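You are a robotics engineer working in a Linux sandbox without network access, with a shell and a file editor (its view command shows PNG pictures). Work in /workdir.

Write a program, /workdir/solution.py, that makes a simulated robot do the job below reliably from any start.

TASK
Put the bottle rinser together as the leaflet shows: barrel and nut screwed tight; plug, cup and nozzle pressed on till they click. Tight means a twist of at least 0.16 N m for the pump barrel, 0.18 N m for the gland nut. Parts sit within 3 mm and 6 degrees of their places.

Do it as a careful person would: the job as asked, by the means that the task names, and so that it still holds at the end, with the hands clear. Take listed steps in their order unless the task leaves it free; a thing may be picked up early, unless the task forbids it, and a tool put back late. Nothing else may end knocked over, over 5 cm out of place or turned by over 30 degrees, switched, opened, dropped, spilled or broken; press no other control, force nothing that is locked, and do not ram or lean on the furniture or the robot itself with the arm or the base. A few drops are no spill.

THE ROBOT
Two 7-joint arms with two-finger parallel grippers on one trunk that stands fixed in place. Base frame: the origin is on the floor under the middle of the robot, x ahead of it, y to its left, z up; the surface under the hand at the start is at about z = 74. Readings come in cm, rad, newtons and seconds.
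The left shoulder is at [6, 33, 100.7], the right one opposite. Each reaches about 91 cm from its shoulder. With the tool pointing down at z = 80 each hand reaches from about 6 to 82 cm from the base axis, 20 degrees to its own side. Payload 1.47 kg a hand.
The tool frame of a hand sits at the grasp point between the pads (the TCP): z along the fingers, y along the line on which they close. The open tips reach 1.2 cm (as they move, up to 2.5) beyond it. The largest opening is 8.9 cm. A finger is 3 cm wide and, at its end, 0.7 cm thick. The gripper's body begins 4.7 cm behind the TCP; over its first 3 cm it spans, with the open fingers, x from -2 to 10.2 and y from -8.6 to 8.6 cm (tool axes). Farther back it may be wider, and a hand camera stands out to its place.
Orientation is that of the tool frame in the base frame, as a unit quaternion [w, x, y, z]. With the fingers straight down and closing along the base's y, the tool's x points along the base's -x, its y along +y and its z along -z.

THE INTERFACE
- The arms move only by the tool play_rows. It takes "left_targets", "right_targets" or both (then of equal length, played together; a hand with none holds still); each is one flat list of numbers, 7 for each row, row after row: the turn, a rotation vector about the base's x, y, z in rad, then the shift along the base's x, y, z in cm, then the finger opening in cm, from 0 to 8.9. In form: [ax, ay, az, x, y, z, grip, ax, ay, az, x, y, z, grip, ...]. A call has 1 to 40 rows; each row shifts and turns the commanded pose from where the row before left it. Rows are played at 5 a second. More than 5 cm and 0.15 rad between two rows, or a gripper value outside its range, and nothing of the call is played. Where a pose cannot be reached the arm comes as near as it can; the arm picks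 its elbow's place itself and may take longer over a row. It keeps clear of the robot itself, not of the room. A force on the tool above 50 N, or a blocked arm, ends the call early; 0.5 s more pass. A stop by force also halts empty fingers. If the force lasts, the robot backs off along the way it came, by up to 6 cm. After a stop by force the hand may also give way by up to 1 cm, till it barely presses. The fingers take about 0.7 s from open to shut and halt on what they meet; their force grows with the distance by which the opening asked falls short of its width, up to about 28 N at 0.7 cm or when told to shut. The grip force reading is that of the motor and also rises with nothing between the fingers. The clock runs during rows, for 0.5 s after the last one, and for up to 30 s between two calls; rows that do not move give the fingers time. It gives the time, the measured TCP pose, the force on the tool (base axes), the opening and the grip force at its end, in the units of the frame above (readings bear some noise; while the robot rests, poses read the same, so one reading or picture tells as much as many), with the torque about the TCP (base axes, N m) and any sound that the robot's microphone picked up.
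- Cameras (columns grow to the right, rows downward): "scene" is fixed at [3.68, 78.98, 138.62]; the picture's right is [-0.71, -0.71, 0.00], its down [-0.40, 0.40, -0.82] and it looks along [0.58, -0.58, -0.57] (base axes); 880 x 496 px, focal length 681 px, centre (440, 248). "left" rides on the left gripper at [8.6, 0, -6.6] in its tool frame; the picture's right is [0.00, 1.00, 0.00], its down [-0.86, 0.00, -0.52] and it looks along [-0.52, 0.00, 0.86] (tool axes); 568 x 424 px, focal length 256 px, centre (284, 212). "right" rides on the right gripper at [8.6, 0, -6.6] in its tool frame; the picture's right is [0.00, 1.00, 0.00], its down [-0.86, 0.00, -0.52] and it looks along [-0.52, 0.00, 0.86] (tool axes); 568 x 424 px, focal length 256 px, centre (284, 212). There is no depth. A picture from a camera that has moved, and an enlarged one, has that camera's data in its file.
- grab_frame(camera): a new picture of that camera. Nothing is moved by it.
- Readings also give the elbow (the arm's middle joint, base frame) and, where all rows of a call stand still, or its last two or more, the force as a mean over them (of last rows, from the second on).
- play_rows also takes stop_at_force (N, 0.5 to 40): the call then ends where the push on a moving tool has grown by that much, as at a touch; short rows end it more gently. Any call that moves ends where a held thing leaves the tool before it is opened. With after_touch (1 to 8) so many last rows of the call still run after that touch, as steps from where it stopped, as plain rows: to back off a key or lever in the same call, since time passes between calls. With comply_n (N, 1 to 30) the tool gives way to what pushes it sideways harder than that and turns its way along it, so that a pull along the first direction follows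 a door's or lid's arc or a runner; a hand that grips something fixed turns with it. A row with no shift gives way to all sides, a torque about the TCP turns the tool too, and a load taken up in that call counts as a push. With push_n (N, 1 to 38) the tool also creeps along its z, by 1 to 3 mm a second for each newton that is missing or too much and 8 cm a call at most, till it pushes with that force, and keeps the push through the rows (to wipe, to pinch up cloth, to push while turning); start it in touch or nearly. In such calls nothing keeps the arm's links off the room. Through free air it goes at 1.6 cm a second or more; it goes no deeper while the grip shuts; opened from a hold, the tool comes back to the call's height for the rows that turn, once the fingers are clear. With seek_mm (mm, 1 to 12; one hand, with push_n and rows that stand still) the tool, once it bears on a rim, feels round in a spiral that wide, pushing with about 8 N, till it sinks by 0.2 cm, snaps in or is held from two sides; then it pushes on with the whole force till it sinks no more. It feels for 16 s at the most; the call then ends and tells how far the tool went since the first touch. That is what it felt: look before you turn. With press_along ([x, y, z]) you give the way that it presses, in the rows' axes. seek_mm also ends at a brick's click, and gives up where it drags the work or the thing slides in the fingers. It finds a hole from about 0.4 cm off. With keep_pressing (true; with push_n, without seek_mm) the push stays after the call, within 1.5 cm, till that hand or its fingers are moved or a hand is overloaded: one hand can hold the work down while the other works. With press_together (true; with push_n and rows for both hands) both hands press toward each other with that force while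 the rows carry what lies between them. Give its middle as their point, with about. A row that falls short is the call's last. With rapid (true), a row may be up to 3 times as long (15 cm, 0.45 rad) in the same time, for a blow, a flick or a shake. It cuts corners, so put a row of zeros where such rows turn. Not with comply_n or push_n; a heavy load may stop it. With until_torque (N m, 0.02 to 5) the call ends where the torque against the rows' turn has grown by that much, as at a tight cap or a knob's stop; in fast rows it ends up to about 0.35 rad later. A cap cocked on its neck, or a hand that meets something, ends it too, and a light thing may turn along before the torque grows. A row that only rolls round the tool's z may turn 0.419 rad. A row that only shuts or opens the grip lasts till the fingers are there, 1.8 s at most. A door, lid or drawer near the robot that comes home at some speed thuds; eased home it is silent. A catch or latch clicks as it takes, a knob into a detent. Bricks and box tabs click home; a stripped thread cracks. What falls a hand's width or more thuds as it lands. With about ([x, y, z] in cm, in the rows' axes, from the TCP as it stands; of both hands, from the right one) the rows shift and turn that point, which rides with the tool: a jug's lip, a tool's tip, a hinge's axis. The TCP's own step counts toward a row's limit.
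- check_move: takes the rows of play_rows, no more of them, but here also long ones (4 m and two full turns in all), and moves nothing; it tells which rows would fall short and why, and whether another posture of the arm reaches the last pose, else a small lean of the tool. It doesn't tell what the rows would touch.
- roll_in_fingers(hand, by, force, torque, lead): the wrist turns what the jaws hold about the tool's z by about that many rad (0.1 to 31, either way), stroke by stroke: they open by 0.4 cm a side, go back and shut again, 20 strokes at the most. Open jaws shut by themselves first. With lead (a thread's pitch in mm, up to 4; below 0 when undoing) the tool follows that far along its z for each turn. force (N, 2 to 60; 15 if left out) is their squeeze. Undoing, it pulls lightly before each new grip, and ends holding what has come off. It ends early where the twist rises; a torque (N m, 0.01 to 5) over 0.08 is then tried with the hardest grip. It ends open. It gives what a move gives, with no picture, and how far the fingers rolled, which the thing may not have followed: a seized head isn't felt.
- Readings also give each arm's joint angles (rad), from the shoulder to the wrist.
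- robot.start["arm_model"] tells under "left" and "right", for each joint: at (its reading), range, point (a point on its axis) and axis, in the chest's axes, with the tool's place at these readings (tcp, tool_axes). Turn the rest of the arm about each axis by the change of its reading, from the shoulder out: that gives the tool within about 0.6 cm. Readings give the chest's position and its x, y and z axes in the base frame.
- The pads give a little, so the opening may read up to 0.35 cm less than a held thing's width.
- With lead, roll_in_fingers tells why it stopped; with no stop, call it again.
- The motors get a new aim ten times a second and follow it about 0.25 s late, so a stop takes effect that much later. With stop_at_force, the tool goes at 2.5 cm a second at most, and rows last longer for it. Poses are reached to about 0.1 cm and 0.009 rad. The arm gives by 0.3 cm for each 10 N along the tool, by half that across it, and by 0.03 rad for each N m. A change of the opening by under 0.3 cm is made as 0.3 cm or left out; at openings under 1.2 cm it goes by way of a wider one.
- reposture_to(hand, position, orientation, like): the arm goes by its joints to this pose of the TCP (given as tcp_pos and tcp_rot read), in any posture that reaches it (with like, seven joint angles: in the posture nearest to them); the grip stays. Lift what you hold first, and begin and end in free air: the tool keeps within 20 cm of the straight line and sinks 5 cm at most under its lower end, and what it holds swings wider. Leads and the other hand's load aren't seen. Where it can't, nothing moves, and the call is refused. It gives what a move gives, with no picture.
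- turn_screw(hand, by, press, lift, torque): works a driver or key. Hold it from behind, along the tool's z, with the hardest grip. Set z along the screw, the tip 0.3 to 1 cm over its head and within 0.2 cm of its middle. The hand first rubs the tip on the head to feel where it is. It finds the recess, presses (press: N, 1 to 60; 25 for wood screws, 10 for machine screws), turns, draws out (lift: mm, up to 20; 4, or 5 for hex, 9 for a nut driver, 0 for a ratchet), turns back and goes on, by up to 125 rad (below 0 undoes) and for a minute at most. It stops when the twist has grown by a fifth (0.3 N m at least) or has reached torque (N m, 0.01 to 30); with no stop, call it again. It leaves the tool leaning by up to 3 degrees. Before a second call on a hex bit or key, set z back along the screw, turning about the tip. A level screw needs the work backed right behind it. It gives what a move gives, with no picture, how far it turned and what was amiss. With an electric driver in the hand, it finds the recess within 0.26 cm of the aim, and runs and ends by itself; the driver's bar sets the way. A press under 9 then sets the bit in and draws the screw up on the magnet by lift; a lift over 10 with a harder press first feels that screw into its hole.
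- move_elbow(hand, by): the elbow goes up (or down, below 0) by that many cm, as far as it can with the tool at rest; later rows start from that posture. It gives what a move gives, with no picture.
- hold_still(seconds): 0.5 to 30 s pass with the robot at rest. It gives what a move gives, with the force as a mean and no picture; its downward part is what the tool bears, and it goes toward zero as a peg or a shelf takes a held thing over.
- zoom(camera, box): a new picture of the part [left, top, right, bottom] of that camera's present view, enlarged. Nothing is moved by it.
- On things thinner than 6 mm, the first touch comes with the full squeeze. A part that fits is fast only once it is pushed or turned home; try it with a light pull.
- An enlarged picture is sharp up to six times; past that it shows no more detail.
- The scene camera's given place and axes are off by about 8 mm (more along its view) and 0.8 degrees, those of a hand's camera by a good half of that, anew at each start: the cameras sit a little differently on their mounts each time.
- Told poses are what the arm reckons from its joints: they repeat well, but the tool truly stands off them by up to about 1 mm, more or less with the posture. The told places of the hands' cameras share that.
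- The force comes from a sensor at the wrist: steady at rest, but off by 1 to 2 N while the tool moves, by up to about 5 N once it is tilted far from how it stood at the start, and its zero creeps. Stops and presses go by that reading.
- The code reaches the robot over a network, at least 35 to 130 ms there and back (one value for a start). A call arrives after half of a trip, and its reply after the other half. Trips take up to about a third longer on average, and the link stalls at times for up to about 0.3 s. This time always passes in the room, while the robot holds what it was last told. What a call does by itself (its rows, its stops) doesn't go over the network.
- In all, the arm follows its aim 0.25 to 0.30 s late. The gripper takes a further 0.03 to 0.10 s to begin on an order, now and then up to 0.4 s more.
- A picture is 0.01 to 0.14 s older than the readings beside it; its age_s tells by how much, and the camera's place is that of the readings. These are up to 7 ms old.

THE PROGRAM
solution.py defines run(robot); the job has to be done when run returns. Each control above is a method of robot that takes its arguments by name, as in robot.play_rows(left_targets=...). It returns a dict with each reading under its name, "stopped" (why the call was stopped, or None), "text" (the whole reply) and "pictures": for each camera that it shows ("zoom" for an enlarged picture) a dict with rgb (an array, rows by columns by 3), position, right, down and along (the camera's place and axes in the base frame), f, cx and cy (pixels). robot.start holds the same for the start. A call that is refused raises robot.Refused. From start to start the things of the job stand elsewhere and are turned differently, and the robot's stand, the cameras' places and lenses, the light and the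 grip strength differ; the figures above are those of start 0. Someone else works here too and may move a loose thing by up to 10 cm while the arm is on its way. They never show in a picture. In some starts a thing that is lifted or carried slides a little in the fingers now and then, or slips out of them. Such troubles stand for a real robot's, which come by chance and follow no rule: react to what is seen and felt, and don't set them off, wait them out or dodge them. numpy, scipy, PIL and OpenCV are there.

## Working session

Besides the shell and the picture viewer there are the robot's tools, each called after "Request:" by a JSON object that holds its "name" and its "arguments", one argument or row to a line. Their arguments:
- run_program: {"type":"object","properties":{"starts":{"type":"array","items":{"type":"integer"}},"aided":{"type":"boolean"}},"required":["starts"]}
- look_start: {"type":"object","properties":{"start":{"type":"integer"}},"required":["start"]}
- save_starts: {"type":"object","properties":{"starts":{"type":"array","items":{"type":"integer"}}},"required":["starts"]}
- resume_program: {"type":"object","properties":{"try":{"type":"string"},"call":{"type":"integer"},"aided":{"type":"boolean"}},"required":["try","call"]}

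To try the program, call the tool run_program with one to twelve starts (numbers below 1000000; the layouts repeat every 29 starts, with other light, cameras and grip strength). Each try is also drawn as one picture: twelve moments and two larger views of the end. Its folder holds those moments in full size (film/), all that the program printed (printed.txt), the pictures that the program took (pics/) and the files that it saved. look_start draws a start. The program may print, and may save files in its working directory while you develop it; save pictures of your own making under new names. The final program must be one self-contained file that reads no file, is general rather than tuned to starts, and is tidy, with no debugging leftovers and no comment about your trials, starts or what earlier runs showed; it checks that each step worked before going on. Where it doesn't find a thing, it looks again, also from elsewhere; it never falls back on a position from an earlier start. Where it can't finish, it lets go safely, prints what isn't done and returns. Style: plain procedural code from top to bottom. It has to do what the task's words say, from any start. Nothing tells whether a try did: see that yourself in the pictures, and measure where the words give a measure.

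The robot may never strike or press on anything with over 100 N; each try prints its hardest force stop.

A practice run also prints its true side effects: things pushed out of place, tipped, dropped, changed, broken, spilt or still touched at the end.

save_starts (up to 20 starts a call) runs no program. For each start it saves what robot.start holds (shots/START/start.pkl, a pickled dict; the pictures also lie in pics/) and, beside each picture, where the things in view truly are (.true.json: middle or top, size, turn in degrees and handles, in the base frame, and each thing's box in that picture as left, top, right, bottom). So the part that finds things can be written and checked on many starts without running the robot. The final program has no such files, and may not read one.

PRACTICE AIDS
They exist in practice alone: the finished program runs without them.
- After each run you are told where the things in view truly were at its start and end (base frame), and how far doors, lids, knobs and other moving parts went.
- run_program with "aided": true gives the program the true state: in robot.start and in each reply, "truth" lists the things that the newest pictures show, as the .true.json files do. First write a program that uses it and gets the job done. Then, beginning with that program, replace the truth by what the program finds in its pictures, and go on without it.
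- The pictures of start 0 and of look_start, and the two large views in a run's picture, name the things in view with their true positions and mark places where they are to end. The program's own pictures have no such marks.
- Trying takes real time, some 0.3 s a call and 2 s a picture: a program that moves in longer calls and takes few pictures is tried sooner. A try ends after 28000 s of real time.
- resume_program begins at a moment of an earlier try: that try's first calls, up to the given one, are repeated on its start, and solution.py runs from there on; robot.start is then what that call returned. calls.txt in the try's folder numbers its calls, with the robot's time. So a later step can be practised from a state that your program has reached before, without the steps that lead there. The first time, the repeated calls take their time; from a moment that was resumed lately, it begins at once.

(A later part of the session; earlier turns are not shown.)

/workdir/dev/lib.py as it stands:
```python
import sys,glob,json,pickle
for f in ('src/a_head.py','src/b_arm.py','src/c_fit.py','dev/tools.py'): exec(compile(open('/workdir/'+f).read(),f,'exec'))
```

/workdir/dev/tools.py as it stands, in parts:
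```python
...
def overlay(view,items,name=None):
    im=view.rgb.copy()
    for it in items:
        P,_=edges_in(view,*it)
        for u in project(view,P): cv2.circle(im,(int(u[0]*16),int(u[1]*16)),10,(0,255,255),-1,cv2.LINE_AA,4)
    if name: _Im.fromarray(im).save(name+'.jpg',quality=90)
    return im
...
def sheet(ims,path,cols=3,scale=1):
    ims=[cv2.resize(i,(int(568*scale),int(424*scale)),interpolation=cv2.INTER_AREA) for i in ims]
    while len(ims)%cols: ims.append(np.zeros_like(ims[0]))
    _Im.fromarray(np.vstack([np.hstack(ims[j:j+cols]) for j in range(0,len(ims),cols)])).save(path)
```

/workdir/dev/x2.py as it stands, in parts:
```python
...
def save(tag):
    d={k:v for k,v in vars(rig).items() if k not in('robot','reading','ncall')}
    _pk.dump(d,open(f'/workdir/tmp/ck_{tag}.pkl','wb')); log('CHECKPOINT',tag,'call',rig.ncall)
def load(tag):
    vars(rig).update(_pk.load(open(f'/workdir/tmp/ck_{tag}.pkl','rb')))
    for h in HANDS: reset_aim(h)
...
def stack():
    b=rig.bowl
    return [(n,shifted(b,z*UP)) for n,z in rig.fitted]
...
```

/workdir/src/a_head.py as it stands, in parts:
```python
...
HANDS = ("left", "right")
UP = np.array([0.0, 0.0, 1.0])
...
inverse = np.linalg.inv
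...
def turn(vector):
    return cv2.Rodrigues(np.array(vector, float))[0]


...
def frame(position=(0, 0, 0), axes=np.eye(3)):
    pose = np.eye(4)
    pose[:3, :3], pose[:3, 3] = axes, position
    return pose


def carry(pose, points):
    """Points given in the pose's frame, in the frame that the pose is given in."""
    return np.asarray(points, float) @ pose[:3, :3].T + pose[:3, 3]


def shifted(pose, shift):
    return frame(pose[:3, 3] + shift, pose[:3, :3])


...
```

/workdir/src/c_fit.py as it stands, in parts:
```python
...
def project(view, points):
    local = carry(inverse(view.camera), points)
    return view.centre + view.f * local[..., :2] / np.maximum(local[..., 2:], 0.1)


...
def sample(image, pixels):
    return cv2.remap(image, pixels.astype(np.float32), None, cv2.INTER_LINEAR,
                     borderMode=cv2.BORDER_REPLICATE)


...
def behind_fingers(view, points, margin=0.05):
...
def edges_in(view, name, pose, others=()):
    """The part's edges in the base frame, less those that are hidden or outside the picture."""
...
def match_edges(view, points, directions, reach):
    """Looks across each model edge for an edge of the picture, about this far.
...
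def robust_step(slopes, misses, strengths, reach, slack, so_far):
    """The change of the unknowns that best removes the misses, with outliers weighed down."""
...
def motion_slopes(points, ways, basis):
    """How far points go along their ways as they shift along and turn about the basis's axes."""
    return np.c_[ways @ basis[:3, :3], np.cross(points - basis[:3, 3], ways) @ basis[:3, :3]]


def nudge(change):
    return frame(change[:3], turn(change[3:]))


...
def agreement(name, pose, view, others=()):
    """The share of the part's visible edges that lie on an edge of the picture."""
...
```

Request:
{"name": "run_program", "arguments": {
  "starts": [0,1,2,3,5,6,9,10,11,12,13,15],
  "aided": true
}}

```text
start 0: the program ran to its end; ended at 142 s after 119 calls; force stops 0; side effects: none; picture: runs/030_start0/film.png
truly, at the start (base frame, cm): rinser bowl middle [59.6, 23.6, 77.0], turned -3.0 degrees; strainer ring middle [51.6, 49.2, 76.2], turned -166.0 degrees; seal ring middle [49.5, 39.2, 75.2], turned 151.0 degrees; valve ball middle [50.3, -6.5, 75.7], turned 16.0 degrees; spring middle [50.8, 1.6, 77.2], turned 90.0 degrees; plunger middle [72.9, -3.1, 79.7], turned 92.0 degrees; guide bush middle [50.4, 6.7, 76.1], turned 131.0 degrees; drip grid middle [66.2, 48.6, 76.2], turned 96.0 degrees; drain plug middle [49.4, -12.5, 76.2], turned 104.0 degrees; pump barrel middle [66.8, 9.0, 78.7], turned -173.0 degrees; gland nut middle [65.2, -18.5, 74.8], turned -101.0 degrees; bottle cup middle [75.4, -15.1, 76.8], turned -84.0 degrees; spray nozzle middle [59.9, -20.1, 75.3], turned -49.0 degrees; pump board middle [62.9, -3.6, 75.2], turned -88.0 degrees; muslin middle [35.0, -48.3, 75.9], its own corners [[25.5, -52.3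, 74.1], [29.8, -45.0, 74.1], [40.3, -45.8, 74.1], [34.4, -55.4, 74.2]], 23% lying open
truly, at the end (base frame, cm): rinser bowl middle [59.6, 23.6, 77.0], turned -3.0 degrees; strainer ring middle [51.6, 49.2, 76.2], turned -166.0 degrees; seal ring middle [49.5, 39.2, 75.2], turned 151.0 degrees; valve ball middle [50.3, -6.5, 75.7], turned 16.0 degrees; spring middle [50.8, 1.6, 77.2], turned 90.0 degrees; plunger middle [72.9, -3.1, 79.7], turned 92.0 degrees; guide bush middle [50.4, 6.7, 76.1], turned 131.0 degrees; drip grid middle [66.2, 48.6, 76.2], turned 96.0 degrees; drain plug middle [49.4, -12.5, 76.2], turned 104.0 degrees; pump barrel middle [66.8, 9.0, 78.7], turned -173.0 degrees; gland nut middle [65.2, -18.5, 74.8], turned -101.0 degrees; bottle cup middle [75.4, -15.1, 76.8], turned -84.0 degrees; spray nozzle middle [59.9, -20.1, 75.3], turned -49.0 degrees; muslin middle [35.0, -48.3, 75.9], its own corners [[25.5, -52.3, 74.1], [29.8, -45.0, 74.1], [40.3, -45.8, 74.1], [34.4, -55.4, 74.2]], 23% lying open; blue glass cloth middle [52.6, -50.7, 76.0], its own corners [[52.3, -51.0, 74.1], [57.0, -39.0, 75.8], [57.8, -43.5, 77.1], [42.7, -56.3, 74.1]], 22% lying open; grid board middle [61.7, 48.1, 74.8], turned -84.0 degrees

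start 1: the program ran to its end; ended at 152 s after 119 calls; force stops 0; side effects: none; picture: runs/030_start1/film.png
truly, at the start (base frame, cm): rinser bowl middle [68.4, 14.3, 77.0], turned -89.0 degrees; strainer ring middle [45.8, 46.2, 75.2], turned -173.0 degrees; seal ring middle [50.6, 35.6, 75.2], turned -99.0 degrees; valve ball middle [65.7, -5.9, 75.7], turned 95.0 degrees; spring middle [58.0, -13.6, 77.2], turned 60.0 degrees; plunger middle [73.5, -9.0, 79.7], turned 90.0 degrees; guide bush middle [60.1, -18.8, 76.1], turned 101.0 degrees; drip grid middle [64.0, 51.4, 76.2], turned -17.0 degrees; drain plug middle [59.4, -9.0, 76.2], turned 40.0 degrees; pump barrel middle [72.0, -2.8, 78.7], turned 148.0 degrees; gland nut middle [62.0, -25.3, 74.8], turned -148.0 degrees; bottle cup middle [72.8, -20.2, 76.8], turned -95.0 degrees; spray nozzle middle [57.9, -2.2, 76.3], turned -18.0 degrees; pump board middle [63.5, -9.0, 75.2], turned -90.0 degrees; grid board middle [64.0, 41.5, 74.8], turned -90.0 degrees
truly, at the end (base frame, cm): rinser bowl middle [68.4, 14.3, 77.0], turned -89.0 degrees; strainer ring middle [45.8, 46.2, 75.2], turned -173.0 degrees; seal ring middle [50.6, 35.6, 75.2], turned -99.0 degrees; valve ball middle [65.7, -5.9, 75.7], turned 95.0 degrees; spring middle [58.0, -13.6, 77.2], turned 60.0 degrees; plunger middle [73.5, -9.0, 79.7], turned 90.0 degrees; guide bush middle [60.1, -18.8, 76.1], turned 101.0 degrees; drip grid middle [64.0, 51.4, 76.2], turned -17.0 degrees; drain plug middle [59.4, -9.0, 76.2], turned 40.0 degrees; pump barrel middle [72.0, -2.8, 78.7], turned 148.0 degrees; gland nut middle [62.0, -25.3, 74.8], turned -148.0 degrees; bottle cup middle [72.8, -20.2, 76.8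], turned -95.0 degrees; spray nozzle middle [57.9, -2.2, 76.3], turned -18.0 degrees; muslin middle [35.0, -53.3, 75.9], its own corners [[25.5, -57.3, 74.1], [29.8, -50.0, 74.1], [40.3, -50.8, 74.1], [34.4, -60.4, 74.2]], 23% lying open; blue glass cloth middle [52.6, -55.7, 76.0], its own corners [[52.3, -56.0, 74.1], [57.0, -44.0, 75.8], [57.8, -48.5, 77.1], [42.7, -61.3, 74.1]], 22% lying open; grid board middle [64.0, 41.5, 74.8], turned -90.0 degrees

start 2: the program ran to its end; ended at 142 s after 119 calls; force stops 0; side effects: none; picture: runs/030_start2/film.png
truly, at the start (base frame, cm): rinser bowl middle [64.0, 6.6, 77.0], turned -2.0 degrees; strainer ring middle [42.9, 37.5, 75.7], turned -111.0 degrees; seal ring middle [51.3, 28.1, 75.2], turned 173.0 degrees; valve ball middle [56.5, -10.7, 75.7], turned 95.0 degrees; spring middle [61.1, -21.4, 77.2], turned -90.0 degrees; plunger middle [73.5, -19.0, 79.7], turned 90.0 degrees; guide bush middle [53.1, -36.0, 75.1], turned 170.0 degrees; drip grid middle [63.9, 29.1, 76.2], turned 87.0 degrees; drain plug middle [46.9, -16.6, 74.9], turned 108.0 degrees; pump barrel middle [69.4, -8.3, 78.7], turned 121.0 degrees; gland nut middle [54.0, -27.9, 75.9], turned 92.0 degrees; bottle cup middle [67.4, -27.2, 76.8], turned -91.0 degrees; spray nozzle middle [65.2, -35.5, 75.3], turned 155.0 degrees; pump board middle [63.5, -19.0, 75.2], turned -90.0 degrees; grid board middle [59.4, 29.3, 74.8], turned -93.0 degrees
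truly, at the end (base frame, cm): rinser bowl middle [64.0, 6.6, 77.0], turned -2.0 degrees; strainer ring middle [42.9, 37.5, 75.7], turned -111.0 degrees; seal ring middle [51.3, 28.1, 75.2], turned 173.0 degrees; valve ball middle [56.5, -10.7, 75.7], turned 95.0 degrees; spring middle [61.1, -21.4, 77.2], turned -90.0 degrees; plunger middle [73.5, -19.0, 79.7], turned 90.0 degrees; guide bush middle [53.1, -36.0, 75.1], turned 170.0 degrees; drip grid middle [63.9, 29.1, 76.2], turned 87.0 degrees; drain plug middle [46.9, -16.6, 74.9], turned 108.0 degrees; pump barrel middle [69.4, -8.3, 78.7], turned 121.0 degrees; gland nut middle [54.0, -27.9, 75.9], turned 92.0 degrees; bottle cup middle [67.4, -27.2, 76.8], turned -91.0 degrees; spray nozzle middle [65.2, -35.5, 75.3], turned 155.0 degrees; muslin middle [35.0, -63.3, 75.9], its own corners [[25.5, -67.3, 74.1], [29.8, -60.0, 74.1], [40.3, -60.8, 74.1], [34.4, -70.4, 74.2]], 23% lying open; blue glass cloth middle [52.6, -65.7, 76.0], its own corners [[52.3, -66.0, 74.1], [57.0, -54.0, 75.8], [57.8, -58.5, 77.1], [42.7, -71.3, 74.1]], 22% lying open; grid board middle [59.4, 29.3, 74.8], turned -93.0 degrees

start 3: the program ran to its end; ended at 157 s after 119 calls; force stops 0; side effects: none; picture: runs/030_start3/film.png
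truly, at the start (base frame, cm): rinser bowl middle [64.7, 12.3, 77.0], turned 89.0 degrees; strainer ring middle [48.8, 38.3, 76.0], turned -164.0 degrees; seal ring middle [55.9, 48.2, 74.9], turned 104.0 degrees; valve ball middle [64.8, -17.1, 75.7], turned -144.0 degrees; spring middle [50.9, -30.2, 76.2], turned 72.0 degrees; plunger middle [73.5, -14.0, 79.7], turned 90.0 degrees; guide bush middle [64.1, -3.4, 76.1], turned 110.0 degrees; drip grid middle [68.5, 36.5, 76.2], turned 90.0 degrees; drain plug middle [56.3, -4.6, 76.2], turned -129.0 degrees; pump barrel middle [81.0, 2.8, 75.7], turned -2.0 degrees; gland nut middle [58.3, -27.4, 75.5], turned 18.0 degrees; bottle cup middle [80.7, -22.3, 75.8], turned 143.0 degrees; spray nozzle middle [53.5, -10.7, 76.3], turned 50.0 degrees; grid board middle [64.0, 36.5, 74.8], turned -90.0 degrees
truly, at the end (base frame, cm): rinser bowl middle [64.7, 12.3, 77.0], turned 89.0 degrees; strainer ring middle [48.8, 38.3, 76.0], turned -164.0 degrees; seal ring middle [55.9, 48.2, 74.9], turned 104.0 degrees; valve ball middle [64.8, -17.1, 75.7], turned -144.0 degrees; spring middle [50.9, -30.2, 76.2], turned 72.0 degrees; plunger middle [73.5, -14.0, 79.7], turned 90.0 degrees; guide bush middle [64.1, -3.4, 76.1], turned 110.0 degrees; drip grid middle [68.5, 36.5, 76.2], turned 90.0 degrees; drain plug middle [56.3, -4.6, 76.2], turned -129.0 degrees; pump barrel middle [81.0, 2.8, 75.7], turned -2.0 degrees; gland nut middle [58.3, -27.4, 75.5], turned 18.0 degrees; bottle cup middle [80.7, -22.3, 75.8], turned 143.0 degrees; spray nozzle middle [53.5, -10.7, 76.3], turned 50.0 degrees; muslin middle [35.0, -58.3, 75.9], its own corners [[25.5, -62.3, 74.1], [29.8, -55.0, 74.1], [40.3, -55.9, 74.1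], [34.4, -65.4, 74.2]], 23% lying open; blue glass cloth middle [52.5, -60.7, 76.0], its own corners [[52.3, -61.0, 74.1], [56.9, -49.0, 75.8], [57.7, -53.5, 77.1], [42.7, -66.3, 74.1]], 22% lying open; grid board middle [64.0, 36.5, 74.8], turned -90.0 degrees

start 5: the program ran to its end; ended at 142 s after 119 calls; force stops 0; side effects: none; picture: runs/030_start5/film.png
truly, at the start (base frame, cm): rinser bowl middle [64.8, 18.3, 77.0], turned -91.0 degrees; strainer ring middle [46.9, 55.0, 75.2], turned -173.0 degrees; seal ring middle [55.5, 40.1, 75.2], turned -140.0 degrees; valve ball middle [50.3, -13.2, 75.7], turned 136.0 degrees; spring middle [58.8, -2.0, 77.2], turned -148.0 degrees; plunger middle [74.1, -8.7, 79.7], turned 90.0 degrees; guide bush middle [61.2, -9.4, 76.1], turned -13.0 degrees; drip grid middle [68.5, 42.5, 76.2], turned 89.0 degrees; drain plug middle [55.1, -10.4, 76.2], turned -24.0 degrees; pump barrel middle [52.1, 9.8, 75.7], turned -179.0 degrees; gland nut middle [64.2, -17.2, 75.8], turned 90.0 degrees; bottle cup middle [68.9, 0.6, 76.8], turned 72.0 degrees; spray nozzle middle [63.8, -23.7, 75.3], turned -164.0 degrees; pump board middle [64.1, -8.7, 75.2], turned -90.0 degrees
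truly, at the end (base frame, cm): rinser bowl middle [64.8, 18.3, 77.0], turned -91.0 degrees; strainer ring middle [46.9, 55.0, 75.2], turned -173.0 degrees; seal ring middle [55.5, 40.1, 75.2], turned -140.0 degrees; valve ball middle [50.3, -13.2, 75.7], turned 136.0 degrees; spring middle [58.8, -2.0, 77.2], turned -148.0 degrees; plunger middle [74.1, -8.7, 79.7], turned 90.0 degrees; guide bush middle [61.2, -9.4, 76.1], turned -13.0 degrees; drip grid middle [68.5, 42.5, 76.2], turned 89.0 degrees; drain plug middle [55.1, -10.4, 76.2], turned -24.0 degrees; pump barrel middle [52.1, 9.8, 75.7], turned -179.0 degrees; gland nut middle [64.2, -17.2, 75.8], turned 90.0 degrees; bottle cup middle [68.9, 0.6, 76.8], turned 72.0 degrees; spray nozzle middle [63.8, -23.7, 75.3], turned -164.0 degrees; muslin middle [35.0, -53.3, 75.9], its own corners [[25.5, -57.3, 74.1], [29.8, -50.0, 74.1], [40.3, -50.8, 74.1], [34.4, -60.4, 74.2]], 23% lying open; blue glass cloth middle [52.6, -55.7, 76.0], its own corners [[52.3, -56.0, 74.1], [57.0, -44.0, 75.8], [57.8, -48.5, 77.1], [42.7, -61.3, 74.1]], 22% lying open; grid board middle [64.0, 42.6, 74.8], turned -91.0 degrees

start 6: the program ran to its end; ended at 149 s after 119 calls; force stops 0; side effects: none; picture: runs/030_start6/film.png
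truly, at the start (base frame, cm): rinser bowl middle [71.9, 7.5, 77.0], turned -87.0 degrees; strainer ring middle [54.4, 40.9, 76.2], turned -6.0 degrees; seal ring middle [67.4, 20.8, 74.9], turned -99.0 degrees; valve ball middle [63.1, -30.7, 75.7], turned -95.0 degrees; spring middle [58.7, -14.8, 77.2], turned 66.0 degrees; plunger middle [78.7, -19.6, 79.7], turned 87.0 degrees; guide bush middle [69.2, -14.8, 76.1], turned 91.0 degrees; drip grid middle [71.4, 36.6, 76.2], turned 158.0 degrees; drain plug middle [63.2, -26.9, 76.2], turned -150.0 degrees; pump barrel middle [65.6, -2.6, 75.7], turned -180.0 degrees; gland nut middle [54.7, -8.9, 75.6], turned -129.0 degrees; bottle cup middle [76.3, -29.2, 76.8], turned -138.0 degrees; spray nozzle middle [59.8, -23.1, 76.3], turned 100.0 degrees; pump board middle [68.7, -19.1, 75.2], turned -93.0 degrees; grid board middle [67.4, 33.0, 74.8], turned -100.0 degrees
truly, at the end (base frame, cm): rinser bowl middle [71.9, 7.5, 77.0], turned -87.0 degrees; strainer ring middle [54.4, 40.9, 76.2], turned -6.0 degrees; seal ring middle [67.4, 20.8, 74.9], turned -99.0 degrees; valve ball middle [63.1, -30.7, 75.7], turned -95.0 degrees; spring middle [58.7, -14.8, 77.2], turned 66.0 degrees; plunger middle [78.7, -19.6, 79.7], turned 87.0 degrees; guide bush middle [69.2, -14.8, 76.1], turned 91.0 degrees; drip grid middle [71.4, 36.6, 76.2], turned 158.0 degrees; drain plug middle [63.2, -26.9, 76.2], turned -150.0 degrees; pump barrel middle [65.6, -2.6, 75.7], turned -180.0 degrees; gland nut middle [54.7, -8.9, 75.6], turned -129.0 degrees; bottle cup middle [76.3, -29.2, 76.8], turned -138.0 degrees; spray nozzle middle [59.8, -23.1, 76.3], turned 100.0 degrees; muslin middle [40.0, -63.3, 75.9], its own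 corners [[30.5, -67.3, 74.1], [34.8, -60.0, 74.1], [45.3, -60.8, 74.1], [39.4, -70.4, 74.2]], 23% lying open; blue glass cloth middle [57.6, -65.7, 76.0], its own corners [[57.3, -66.0, 74.1], [62.0, -54.0, 75.8], [62.8, -58.5, 77.1], [47.7, -71.3, 74.1]], 22% lying open

start 9: the program ran to its end; ended at 152 s after 119 calls; force stops 0; side effects: none; picture: runs/030_start9/film.png
truly, at the start (base frame, cm): rinser bowl middle [65.2, 21.9, 77.0], turned 178.0 degrees; strainer ring middle [53.9, 58.1, 76.2], turned 9.0 degrees; seal ring middle [48.6, 39.9, 75.0], turned 15.0 degrees; valve ball middle [53.2, 0.8, 75.7], turned 69.0 degrees; spring middle [63.7, -14.9, 77.2], turned -22.0 degrees; plunger middle [73.5, -4.0, 79.7], turned 90.0 degrees; guide bush middle [58.7, 3.2, 76.1], turned 34.0 degrees; drip grid middle [67.7, 48.2, 76.2], turned 93.0 degrees; drain plug middle [49.9, -3.5, 76.2], turned 58.0 degrees; pump barrel middle [70.7, 1.9, 78.7], turned 17.0 degrees; gland nut middle [53.4, -19.8, 74.8], turned 144.0 degrees; bottle cup middle [70.3, -20.1, 75.8], turned -47.0 degrees; spray nozzle middle [60.2, -19.7, 75.3], turned -129.0 degrees; pump board middle [63.5, -4.0, 75.2], turned -90.0 degrees; muslin middle [35.0, -48.3, 75.9], its own corners [[25.5, -52.3, 74.1], [29.8, -45.0, 74.1], [40.3, -45.8, 74.1], [34.4, -55.4, 74.2]], 23% lying open; blue glass cloth middle [52.6, -50.7, 76.0], its own corners [[52.3, -51.0, 74.1], [57.0, -39.0, 75.8], [57.8, -43.5, 77.1], [42.7, -56.3, 74.1]], 22% lying open
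truly, at the end (base frame, cm): rinser bowl middle [65.2, 21.9, 77.0], turned 178.0 degrees; strainer ring middle [53.9, 58.1, 76.2], turned 9.0 degrees; seal ring middle [48.6, 39.9, 75.0], turned 15.0 degrees; valve ball middle [53.2, 0.8, 75.7], turned 69.0 degrees; spring middle [63.7, -14.9, 77.2], turned -22.0 degrees; plunger middle [73.5, -4.0, 79.7], turned 90.0 degrees; guide bush middle [58.7, 3.2, 76.1], turned 34.0 degrees; drip grid middle [67.7, 48.2, 76.2], turned 93.0 degrees; drain plug middle [49.9, -3.5, 76.2], turned 58.0 degrees; pump barrel middle [70.7, 1.9, 78.7], turned 17.0 degrees; gland nut middle [53.4, -19.8, 74.8], turned 144.0 degrees; bottle cup middle [70.3, -20.1, 75.8], turned -47.0 degrees; spray nozzle middle [60.2, -19.7, 75.3], turned -129.0 degrees; muslin middle [35.0, -48.3, 75.9], its own corners [[25.5, -52.3, 74.1], [29.8, -45.0, 74.1], [40.3, -45.8, 74.1], [34.4, -55.4, 74.2]], 23% lying open; blue glass cloth middle [52.6, -50.7, 76.0], its own corners [[52.3, -51.0, 74.1], [57.0, -39.0, 75.8], [57.8, -43.5, 77.1], [42.7, -56.3, 74.1]], 22% lying open; grid board middle [63.2, 48.0, 74.8], turned -87.0 degrees

start 10: the program ran to its end; ended at 146 s after 119 calls; force stops 0; side effects: none; picture: runs/030_start10/film.png
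truly, at the start (base frame, cm): rinser bowl middle [62.5, 6.7, 77.0], turned 103.0 degrees; strainer ring middle [44.9, 36.3, 75.2], turned 151.0 degrees; seal ring middle [53.2, 26.5, 75.2], turned 90.0 degrees; valve ball middle [60.2, -35.5, 74.7], turned 160.0 degrees; spring middle [59.2, -9.4, 77.2], turned -67.0 degrees; plunger middle [73.5, -19.0, 79.7], turned 90.0 degrees; guide bush middle [58.7, -16.8, 76.1], turned -169.0 degrees; drip grid middle [68.5, 31.5, 76.2], turned 90.0 degrees; drain plug middle [52.7, -18.8, 76.3], turned -175.0 degrees; pump barrel middle [77.0, -8.4, 78.7], turned -175.0 degrees; gland nut middle [65.8, -32.2, 75.6], turned 129.0 degrees; bottle cup middle [77.2, -28.6, 76.8], turned -35.0 degrees; spray nozzle middle [62.4, -22.4, 76.3], turned -89.0 degrees; pump board middle [63.5, -19.0, 75.2], turned -90.0 degrees
truly, at the end (base frame, cm): rinser bowl middle [62.5, 6.7, 77.0], turned 103.0 degrees; strainer ring middle [44.9, 36.3, 75.2], turned 151.0 degrees; seal ring middle [53.2, 26.5, 75.2], turned 90.0 degrees; valve ball middle [60.2, -35.5, 74.7], turned 160.0 degrees; spring middle [59.2, -9.4, 77.2], turned -67.0 degrees; plunger middle [73.5, -19.0, 79.7], turned 90.0 degrees; guide bush middle [58.7, -16.8, 76.1], turned -169.0 degrees; drip grid middle [68.5, 31.5, 76.2], turned 90.0 degrees; drain plug middle [52.7, -18.8, 76.3], turned -175.0 degrees; pump barrel middle [77.0, -8.4, 78.7], turned -175.0 degrees; gland nut middle [65.8, -32.2, 75.6], turned 129.0 degrees; bottle cup middle [77.2, -28.6, 76.8], turned -35.0 degrees; spray nozzle middle [62.4, -22.4, 76.3], turned -89.0 degrees; muslin middle [35.0, -63.3, 75.9], its own corners [[25.5, -67.3, 74.1], [29.8, -60.0, 74.1], [40.3,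 -60.8, 74.1], [34.4, -70.4, 74.2]], 23% lying open; blue glass cloth middle [52.6, -65.7, 76.0], its own corners [[52.3, -66.0, 74.1], [57.0, -54.0, 75.8], [57.8, -58.5, 77.1], [42.7, -71.3, 74.1]], 22% lying open

start 11: the program ran to its end; ended at 153 s after 119 calls; force stops 0; side effects: none; picture: runs/030_start11/film.png
truly, at the start (base frame, cm): rinser bowl middle [70.8, 19.0, 77.0], turned -86.0 degrees; strainer ring middle [53.4, 52.1, 76.1], turned 47.0 degrees; seal ring middle [64.4, 37.7, 75.2], turned 43.0 degrees; valve ball middle [57.2, -15.3, 75.7], turned -179.0 degrees; spring middle [63.7, -9.8, 77.2], turned 167.0 degrees; plunger middle [78.6, -9.2, 79.7], turned 89.0 degrees; guide bush middle [68.7, -4.7, 76.1], turned -5.0 degrees; drip grid middle [72.9, 52.9, 76.2], turned -171.0 degrees; drain plug middle [62.3, -2.4, 76.2], turned -168.0 degrees; pump barrel middle [62.7, 8.4, 75.7], turned -179.0 degrees; gland nut middle [55.9, -23.8, 74.8], turned 29.0 degrees; bottle cup middle [80.4, -3.0, 76.8], turned 169.0 degrees; spray nozzle middle [67.8, -20.2, 76.3], turned -93.0 degrees; pump board middle [68.6, -8.9, 75.2], turned -91.0 degrees; muslin middle [40.0, -53.3, 75.9], its own corners [[30.5, -57.3, 74.1], [34.8, -50.0, 74.1], [45.3, -50.8, 74.1], [39.4, -60.4, 74.2]], 23% lying open; blue glass cloth middle [57.6, -55.7, 76.0], its own corners [[57.3, -56.0, 74.1], [62.0, -44.0, 75.8], [62.8, -48.5, 77.1], [47.7, -61.3, 74.1]], 22% lying open
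truly, at the end (base frame, cm): rinser bowl middle [70.8, 19.0, 77.0], turned -86.0 degrees; strainer ring middle [53.4, 52.1, 76.1], turned 47.0 degrees; seal ring middle [64.4, 37.7, 75.2], turned 43.0 degrees; valve ball middle [57.2, -15.3, 75.7], turned -179.0 degrees; spring middle [63.7, -9.8, 77.2], turned 167.0 degrees; plunger middle [78.6, -9.2, 79.7], turned 89.0 degrees; guide bush middle [68.7, -4.7, 76.1], turned -5.0 degrees; drip grid middle [72.9, 52.9, 76.2], turned -171.0 degrees; drain plug middle [62.3, -2.4, 76.2], turned -168.0 degrees; pump barrel middle [62.7, 8.4, 75.7], turned -179.0 degrees; gland nut middle [55.9, -23.8, 74.8], turned 29.0 degrees; bottle cup middle [80.4, -3.0, 76.8], turned 169.0 degrees; spray nozzle middle [67.8, -20.2, 76.3], turned -93.0 degrees; muslin middle [40.0, -53.3, 75.9], its own corners [[30.5, -57.3, 74.1], [34.8, -50.0, 74.1], [45.3, -50.8, 74.1], [39.4, -60.4, 74.2]], 23% lying open; blue glass cloth middle [57.6, -55.7, 76.0], its own corners [[57.3, -56.0, 74.1], [62.0, -44.0, 75.8], [62.8, -48.5, 77.1], [47.7, -61.3, 74.1]], 22% lying open

start 12: the program ran to its end; ended at 151 s after 119 calls; force stops 0; side effects: none; picture: runs/030_start12/film.png
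truly, at the start (base frame, cm): rinser bowl middle [56.5, 17.7, 77.0], turned 179.0 degrees; strainer ring middle [48.5, 52.7, 75.8], turned 53.0 degrees; seal ring middle [55.3, 32.5, 75.2], turned -59.0 degrees; valve ball middle [59.4, -10.7, 75.7], turned 130.0 degrees; spring middle [47.0, -11.0, 75.0], turned -85.0 degrees; plunger middle [73.5, -9.0, 79.7], turned 90.0 degrees; guide bush middle [65.6, -6.1, 76.1], turned -17.0 degrees; drip grid middle [68.0, 48.9, 76.2], turned -95.0 degrees; drain plug middle [54.6, -5.1, 76.2], turned -60.0 degrees; pump barrel middle [72.7, -4.3, 78.7], turned -53.0 degrees; gland nut middle [61.2, -19.4, 75.8], turned -123.0 degrees; bottle cup middle [78.5, -18.2, 75.8], turned -44.0 degrees; spray nozzle middle [51.3, -16.7, 76.3], turned 86.0 degrees; pump board middle [63.5, -9.0, 75.2], turned -90.0 degrees; blue glass cloth middle [52.6, -55.7, 76.0], its own corners [[52.3, -56.0, 74.1], [57.0, -44.0, 75.8], [57.8, -48.5, 77.1], [42.7, -61.3, 74.1]], 22% lying open; muslin middle [35.0, -53.3, 75.9], its own corners [[25.5, -57.3, 74.1], [29.8, -50.0, 74.1], [40.3, -50.8, 74.1], [34.4, -60.4, 74.2]], 23% lying open
truly, at the end (base frame, cm): rinser bowl middle [56.5, 17.7, 77.0], turned 179.0 degrees; strainer ring middle [48.5, 52.7, 75.8], turned 53.0 degrees; seal ring middle [55.3, 32.5, 75.2], turned -59.0 degrees; valve ball middle [59.4, -10.7, 75.7], turned 130.0 degrees; spring middle [47.0, -11.0, 75.0], turned -85.0 degrees; plunger middle [73.5, -9.0, 79.7], turned 90.0 degrees; guide bush middle [65.6, -6.1, 76.1], turned -17.0 degrees; drip grid middle [68.0, 48.9, 76.2], turned -95.0 degrees; drain plug middle [54.6, -5.1, 76.2], turned -60.0 degrees; pump barrel middle [72.7, -4.3, 78.7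], turned -53.0 degrees; gland nut middle [61.2, -19.4, 75.8], turned -123.0 degrees; bottle cup middle [78.5, -18.2, 75.8], turned -44.0 degrees; spray nozzle middle [51.3, -16.7, 76.3], turned 86.0 degrees; muslin middle [35.0, -53.3, 75.9], its own corners [[25.5, -57.3, 74.1], [29.8, -50.0, 74.1], [40.3, -50.8, 74.1], [34.4, -60.4, 74.2]], 23% lying open; blue glass cloth middle [52.6, -55.7, 76.0], its own corners [[52.3, -56.0, 74.1], [57.0, -44.0, 75.8], [57.8, -48.5, 77.1], [42.7, -61.3, 74.1]], 22% lying open; grid board middle [64.0, 41.5, 74.8], turned -90.0 degrees

start 13: the program ran to its end; ended at 157 s after 119 calls; force stops 0; side effects: none; picture: runs/030_start13/film.png
truly, at the start (base frame, cm): rinser bowl middle [68.7, 8.0, 77.0], turned -4.0 degrees; strainer ring middle [50.5, 42.4, 75.9], turned -132.0 degrees; seal ring middle [49.7, 25.3, 75.2], turned -116.0 degrees; valve ball middle [55.4, -26.3, 75.7], turned -87.0 degrees; spring middle [54.2, -23.0, 77.2], turned -74.0 degrees; plunger middle [73.5, -19.0, 79.7], turned 90.0 degrees; guide bush middle [65.5, -13.5, 76.1], turned 20.0 degrees; drip grid middle [68.6, 40.3, 76.2], turned 104.0 degrees; drain plug middle [55.2, -10.8, 76.2], turned 71.0 degrees; pump barrel middle [67.8, -25.4, 78.7], turned 106.0 degrees; gland nut middle [65.5, -32.1, 75.6], turned 89.0 degrees; bottle cup middle [79.1, -32.8, 75.8], turned -149.0 degrees; spray nozzle middle [59.9, -8.1, 76.3], turned -89.0 degrees; pump board middle [63.5, -19.0, 75.2], turned -90.0 degrees
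truly, at the end (base frame, cm): rinser bowl middle [68.7, 8.0, 77.0], turned -4.0 degrees; strainer ring middle [50.5, 42.4, 75.9], turned -132.0 degrees; seal ring middle [49.7, 25.3, 75.2], turned -116.0 degrees; valve ball middle [55.4, -26.3, 75.7], turned -87.0 degrees; spring middle [54.2, -23.0, 77.2], turned -74.0 degrees; guide bush middle [65.5, -13.5, 76.1], turned 20.0 degrees; drip grid middle [68.6, 40.3, 76.2], turned 104.0 degrees; drain plug middle [55.2, -10.8, 76.2], turned 71.0 degrees; pump barrel middle [67.8, -25.4, 78.7], turned 106.0 degrees; gland nut middle [65.5, -32.1, 75.6], turned 89.0 degrees; bottle cup middle [79.1, -32.8, 75.8], turned -149.0 degrees; spray nozzle middle [59.9, -8.1, 76.3], turned -89.0 degrees; muslin middle [35.0, -63.3, 75.9], its own corners [[25.5, -67.3, 74.1], [29.8, -60.0, 74.1], [40.3, -60.8, 74.1], [34.4, -70.4, 74.2]], 23% lying open; blue glass cloth middle [52.6, -65.7, 76.0], its own corners [[52.3, -66.0, 74.1], [57.0, -54.0, 75.8], [57.8, -58.5, 77.1], [42.7, -71.3, 74.1]], 22% lying open

start 15: the program ran to its end; ended at 161 s after 119 calls; force stops 0; side effects: none; picture: runs/030_start15/film.png
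truly, at the start (base frame, cm): rinser bowl middle [72.3, 17.0, 77.0], turned -83.0 degrees; strainer ring middle [53.7, 48.6, 76.2], turned 146.0 degrees; seal ring middle [54.0, 38.3, 75.2], turned 126.0 degrees; valve ball middle [67.3, -9.1, 75.7], turned -132.0 degrees; spring middle [61.9, -9.9, 77.2], turned 179.0 degrees; plunger middle [78.5, -9.0, 79.7], turned 90.0 degrees; guide bush middle [64.6, -22.7, 75.5], turned -102.0 degrees; drip grid middle [71.5, 40.5, 76.2], turned 87.0 degrees; drain plug middle [57.2, -13.1, 76.2], turned 54.0 degrees; pump barrel middle [73.0, -7.9, 78.7], turned -41.0 degrees; gland nut middle [69.0, -15.0, 75.8], turned -172.0 degrees; bottle cup middle [75.0, 1.8, 76.8], turned 77.0 degrees; spray nozzle middle [62.4, -1.5, 76.3], turned -161.0 degrees; pump board middle [68.5, -9.0, 75.2], turned -90.0 degrees; grid board middle [67.0, 40.7, 74.8], turned -93.0 degrees
truly, at the end (base frame, cm): rinser bowl middle [72.3, 17.0, 77.0], turned -83.0 degrees; strainer ring middle [53.7, 48.6, 76.2], turned 146.0 degrees; seal ring middle [54.0, 38.3, 75.2], turned 126.0 degrees; valve ball middle [67.3, -9.1, 75.7], turned -132.0 degrees; spring middle [61.9, -9.9, 77.2], turned 179.0 degrees; plunger middle [78.5, -9.0, 79.7], turned 90.0 degrees; guide bush middle [64.6, -22.7, 75.5], turned -102.0 degrees; drip grid middle [71.5, 40.5, 76.2], turned 87.0 degrees; drain plug middle [57.2, -13.1, 76.2], turned 54.0 degrees; pump barrel middle [73.0, -7.9, 78.7], turned -41.0 degrees; gland nut middle [69.0, -15.0, 75.8], turned -172.0 degrees; bottle cup middle [75.0, 1.8, 76.8], turned 77.0 degrees; spray nozzle middle [62.4, -1.5, 76.3], turned -161.0 degrees; muslin middle [40.0, -53.3, 75.9], its own corners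 [[30.5, -57.3, 74.1], [34.8, -50.0, 74.1], [45.3, -50.9, 74.1], [39.4, -60.4, 74.2]], 23% lying open; blue glass cloth middle [57.5, -55.7, 76.0], its own corners [[57.3, -56.0, 74.1], [61.9, -44.0, 75.8], [62.7, -48.5, 77.1], [47.7, -61.3, 74.1]], 22% lying open
```

```bash
cd /workdir; for d in runs/030_start*; do s=${d##*start}; cp $d/survey.pkl data/sv/$s.pkl; done; cat runs/030_start*/log.txt 2>/dev/null| head; du -sh data/sv; df -h /workdir | tail -1; cat > tmp/v1.py <<'EOF'
exec(open('/workdir/dev/lib.py').read())
def views(d):
    return [SimpleNamespace(**v) for v in d['views']]
ims=[]
for s in (0,2,6,7,10,13):
    d=pickle.load(open(f'/workdir/data/sv/{s}.pkl','rb')); vs=views(d)
    t=d['truth']['pump board']; B=frame([*t['centre'][:2],75],turn(UP*np.radians(t['yaw']+90)))
    g=np.mgrid[15:-15:-0.06,17:-17:-0.06]; P=carry(B,np.stack([g[0],g[1],0*g[0]],-1))
    out=[]
    for v in vs[2:]:
        u=project(v,P); im=sample(v.rgb,u).astype(float)
        bad=((u<0)|(u>[1135,847])).any(-1)|behind_fingers(v,P.reshape(-1,3),0.3).reshape(P.shape[:2]); im[bad]=np.nan; out.append(im)
    ims.append(np.nan_to_num(np.nanmedian(out,axis=0)).astype(np.uint8))
_Im.fromarray(np.vstack([np.hstack(ims[:3]),np.hstack(ims[3:])])).save('/workdir/tmp/a.png')
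EOF
python3 tmp/v1.py 2>&1 | tail -3
```

```text
479M	data/sv
/dev/vda        252G  3.2G   78G   4% /
```

View /workdir/tmp/a.png

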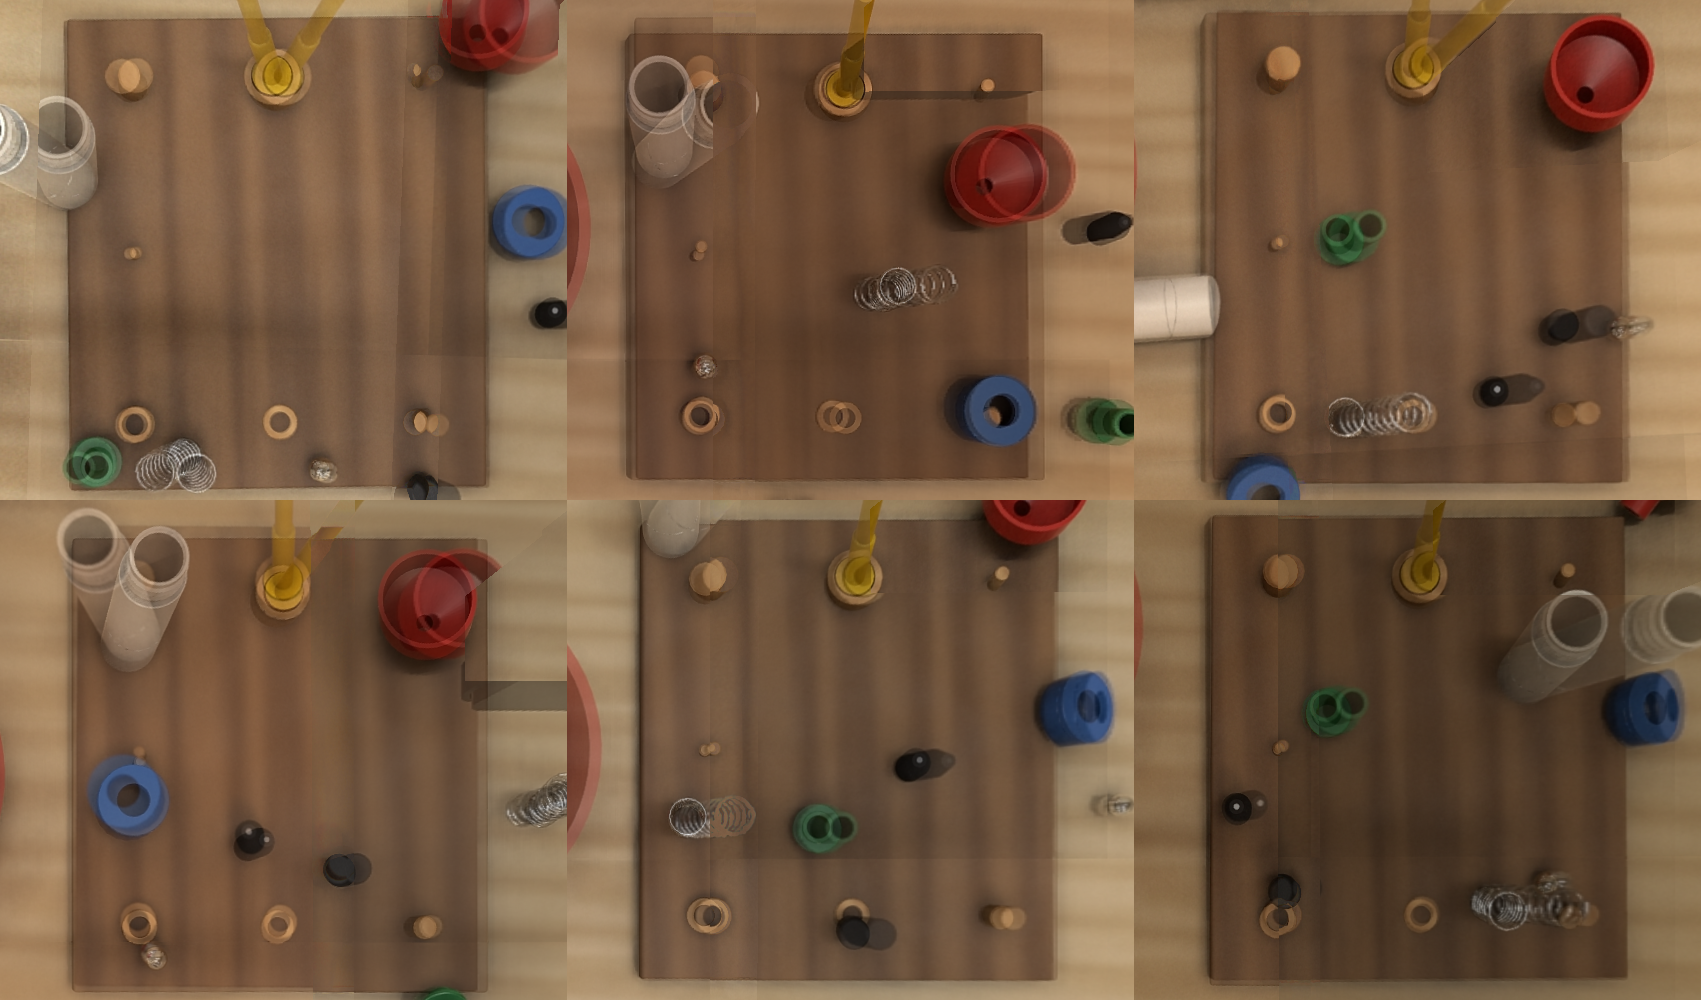

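```bash
cd /workdir && cat > tmp/v1.py <<'EOF'
exec(open('/workdir/dev/lib.py').read())
for s in (0,1,2,3,5,6,7,8,9,10,11,12,13,15):
    d=pickle.load(open(f'/workdir/data/sv/{s}.pkl','rb')); T=d['truth']
    print(s,T['pump board']['size'],T['grid board']['size'],T['bottle rinser leaflet']['centre'],T['bottle rinser leaflet']['yaw'],[round(d['views'][k]['f'],1) for k in (0,3)],d['views'][0]['centre'],d['views'][3]['centre'],d['mount']['left'][:3,3],d['mount']['right'][:3,3],d['views'][3]['rgb'].shape, d['views'][3]['tool'][:3,3], [k for k in T if k not in ('muslin',)][17:])
EOF
python3 tmp/v1.py 2>&1 | tail -30
```

```text
0 [25.0, 28.0, 2.4] [22.0, 29.0, 1.7] [91.0, 19.0, 87.3] -92.0 [512.4, 512.4] [567.5 423.5] [567.5 423.5] [ 8.588  0.035 -6.736] [ 8.556 -0.021 -6.615] (848, 1136, 3) [ 56.91  -1.94 100.01] []
1 [25.0, 28.0, 2.4] [22.0, 29.0, 1.7] [91.1, 12.8, 87.3] -88.0 [512.4, 512.4] [567.5 423.5] [567.5 423.5] [ 8.267  0.015 -6.244] [ 8.547 -0.039 -6.604] (848, 1136, 3) [57.03 -2.06 99.98] []
2 [25.0, 28.0, 2.4] [22.0, 29.0, 1.7] [91.5, 7.5, 87.3] -89.0 [512.4, 512.4] [567.5 423.5] [567.5 423.5] [ 8.578  0.036 -6.7  ] [ 8.648  0.014 -6.549] (848, 1136, 3) [56.96 -1.95 99.95] []
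3 [25.0, 28.0, 2.4] [22.0, 29.0, 1.7] [91.7, 13.3, 87.3] -87.0 [512.4, 512.4] [567.5 423.5] [567.5 423.5] [ 8.703  0.071 -6.703] [ 8.64   0.121 -6.629] (848, 1136, 3) [ 56.98  -1.94 100.07] []
5 [25.0, 28.0, 2.4] [22.0, 29.0, 1.7] [91.3, 19.7, 87.3] -88.0 [512.4, 512.4] [567.5 423.5] [567.5 423.5] [ 8.567 -0.026 -6.734] [ 8.569 -0.05  -6.614] (848, 1136, 3) [ 56.99  -2.06 100.03] []
6 [25.0, 28.0, 2.4] [22.0, 29.0, 1.7] [94.7, 5.4, 87.3] -90.0 [512.4, 512.4] [567.5 423.5] [567.5 423.5] [ 8.647 -0.099 -6.747] [ 8.689 -0.104 -6.614] (848, 1136, 3) [56.97 -1.99 99.97] []
Traceback (most recent call last):
  File "/workdir/tmp/v1.py", line 4, in <module>
    print(s,T['pump board']['size'],T['grid board']['size'],T['bottle rinser leaflet']['centre'],T['bottle rinser leaflet']['yaw'],[round(d['views'][k]['f'],1) for k in (0,3)],d['views'][0]['centre'],d['views'][3]['centre'],d['mount']['left'][:3,3],d['mount']['right'][:3,3],d['views'][3]['rgb'].shape, d['views'][3]['tool'][:3,3], [k for k in T if k not in ('muslin',)][17:])
                                                            ~^^^^^^^^^^^^^^^^^^^^^^^^^
KeyError: 'bottle rinser leaflet'
```

```bash
cd /workdir && cat > tmp/v2.py <<'EOF'
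exec(open('/workdir/dev/lib.py').read())
NAMES={'rinser bowl':'bowl','strainer ring':'strainer','seal ring':'seal','valve ball':'ball','spring':'spring','plunger':'plunger','guide bush':'bush','drip grid':'grid','drain plug':'plug','pump barrel':'barrel','gland nut':'nut','bottle cup':'cup','spray nozzle':'nozzle'}
LENS=np.zeros(4)
def project(view,points):
    local=carry(inverse(view.camera),points); n=local[...,:2]/np.maximum(local[...,2:],0.1)
    return view.centre+view.f*(n*(1+LENS[0]+LENS[1]*(n*n).sum(-1,keepdims=True))+LENS[2:])
for s in map(int,sys.argv[1:]):
  d=pickle.load(open(f'/workdir/data/sv/{s}.pkl','rb')); T={NAMES[k]:t for k,t in d['truth'].items() if k in NAMES}
  for hand in HANDS:
    poses={n:frame([*t['centre'][:2],t['foot_top_z'][0]]) for n,t in T.items() if t['tilt']==0 and n not in('spring','ball')}
    obs=[(n,SimpleNamespace(**v)) for n in poses for v in d['close'].get(n,[]) if v['hand']==hand]
    wide=[SimpleNamespace(**v) for v in d['views'] if v['hand']==hand]
    obs+=[(n,v) for n in poses for v in wide if len(edges_in(v,n,poses[n])[0])>50]
    names=sorted({n for n,_ in obs}); m0=d['mount'][hand]; p0=dict(poses); LENS[:]=0
    total=np.zeros(10+3*len(names)); slack=np.array([.6]*3+[.015]*3+[.05,.05,.005,.005]+[.05,.05,.03]*len(names))
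    for reach in np.repeat([0.8,0.6,0.4,0.3,0.2,0.1,0.05],2):
        S=[];M=[];W=[]
        for n,v in obs:
            P,D=edges_in(v,n,poses[n]); ways,miss,st=match_edges(v,P,D,reach)
            if not len(P): continue
            L=carry(inverse(v.camera),P); w=ways@v.camera[:3,:3]; rad=(w[:,:2]*L[:,:2]).sum(1); r2=((L[:,:2]/L[:,2:])**2).sum(1)
            B=np.zeros((len(P),3*len(names))); k=names.index(n); B[:,3*k:3*k+3]=ways
            S.append(np.c_[-motion_slopes(P,ways,v.camera),rad,rad*r2,w[:,:2]*L[:,2:],B]);M.append(miss);W.append(st)
        total+=robust_step(np.concatenate(S),np.concatenate(M),np.concatenate(W),reach,slack,total)
        LENS[:]=total[6:10]
        for k,n in enumerate(names): poses[n]=shifted(p0[n],total[10+3*k:13+3*k])
        for _,v in obs: v.camera=v.tool@m0@nudge(total[:6])
    print(s,hand,'mount',total[:3],np.degrees(total[3:6]),'lens',LENS,'agree',np.round(np.percentile([agreement(n,poses[n],v) for n,v in obs],[20,50,80]),2),'partoff',np.abs(total[10:]).max().round(2), (m0@nudge(total[:6]))[:3,3])
EOF
python3 tmp/v2.py 0 1 2 3 6 7 10 13 2>&1 | tail -30
```

```text
0 left mount [-0.233 -0.259  0.288] [ 0.134 -0.166  0.351] lens [ 0.    -0.001  0.001  0.002] agree [0.73 0.83 0.91] partoff 0.05 [ 8.66  -0.199 -6.355]
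0 right mount [0.217 0.006 0.512] [-0.389  0.089 -0.171] lens [ 0.001 -0.002 -0.     0.003] agree [0.67 0.78 0.81] partoff 0.05 [ 8.286  0.196 -6.18 ]
1 left mount [-0.035  0.304 -1.519] [-0.113  0.382 -0.32 ] lens [-0.003 -0.001 -0.    -0.001] agree [0.77 0.85 0.9 ] partoff 0.06 [ 8.793 -0.021 -7.702]
1 right mount [ 0.63  -0.165 -0.4  ] [-0.155 -0.205 -0.398] lens [-0.004 -0.003 -0.002  0.004] agree [0.67 0.78 0.84] partoff 0.08 [ 8.895  0.592 -6.861]
2 left mount [ 0.199 -0.377 -0.403] [-0.265 -0.13   0.067] lens [-0.    -0.002 -0.001  0.   ] agree [0.72 0.85 0.9 ] partoff 0.06 [ 9.109  0.235 -6.85 ]
2 right mount [ 0.118  0.755 -1.019] [-0.186 -0.163  0.246] lens [ 0.     0.003 -0.     0.001] agree [0.73 0.78 0.81] partoff 0.09 [ 8.53   0.132 -7.812]
3 left mount [-0.438  0.154 -0.078] [-0.066 -0.222 -0.468] lens [ 0.011 -0.022  0.    -0.001] agree [0.21 0.26 0.33] partoff 0.01 [ 8.611 -0.367 -6.85 ]
3 right mount [ 0.032  0.219 -0.076] [ 0.201 -0.534  0.083] lens [ 0.    -0.001  0.001  0.001] agree [0.24 0.7  0.78] partoff 0.03 [ 8.492  0.154 -6.807]
6 left mount [0.171 0.009 0.54 ] [ 0.083  0.178 -0.382] lens [-0.005  0.    -0.001  0.   ] agree [0.63 0.8  0.86] partoff 0.09 [ 8.36   0.073 -6.29 ]
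6 right mount [0.085 0.373 0.497] [ 0.377 -0.101  0.123] lens [0.001 0.    0.001 0.001] agree [0.64 0.74 0.78] partoff 0.06 [ 8.114 -0.019 -6.381]
7 left mount [-0.325 -0.006 -0.332] [-0.097  0.332 -0.321] lens [-0.002 -0.001 -0.001  0.002] agree [0.68 0.77 0.84] partoff 0.06 [ 8.829 -0.228 -7.016]
7 right mount [ 0.673  0.519 -0.572] [-0.068 -0.199  0.103] lens [-0.004 -0.001  0.     0.002] agree [0.62 0.8  0.84] partoff 0.04 [ 8.439  0.786 -7.352]
10 left mount [-0.11   0.282 -0.702] [0.183 0.392 0.085] lens [-0.    -0.001  0.     0.001] agree [0.77 0.87 0.9 ] partoff 0.03 [ 8.831 -0.119 -7.487]
10 right mount [-0.005 -0.008 -0.387] [-0.192 -0.083 -0.07 ] lens [-0.     0.003 -0.     0.004] agree [0.64 0.73 0.77] partoff 0.05 [ 8.915  0.029 -6.953]
13 left mount [-0.139 -0.186  0.418] [-0.104  0.23  -0.249] lens [-0.002 -0.001 -0.001  0.   ] agree [0.74 0.85 0.89] partoff 0.04 [ 8.564 -0.056 -6.255]
13 right mount [-0.144 -0.071 -0.18 ] [ 0.046 -0.204  0.343] lens [ 0.002  0.001 -0.001  0.002] agree [0.56 0.66 0.71] partoff 0.05 [ 8.747 -0.058 -6.763]
```

```bash
cd /workdir && cat > tmp/v3.py <<'EOF'
exec(open('/workdir/dev/lib.py').read())
NAMES={'rinser bowl':'bowl','strainer ring':'strainer','seal ring':'seal','valve ball':'ball','spring':'spring','plunger':'plunger','guide bush':'bush','drip grid':'grid','drain plug':'plug','pump barrel':'barrel','gland nut':'nut','bottle cup':'cup','spray nozzle':'nozzle'}
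d=pickle.load(open(f'/workdir/data/sv/3.pkl','rb')); T={NAMES[k]:t for k,t in d['truth'].items() if k in NAMES}
poses={n:frame([*t['centre'][:2],t['foot_top_z'][0]]) for n,t in T.items() if t['tilt']==0 and n not in('spring','ball')}
ims=[overlay(SimpleNamespace(**v),[(n,poses[n])]) for n in ('bowl','grid') for v in d['close'][n]]
ims+=[overlay(SimpleNamespace(**v),list(poses.items())) for v in d['views'][1:3]]
sheet(ims,'/workdir/tmp/a.png',3,0.9)
EOF
python3 tmp/v3.py
```

```text
(no output)
```

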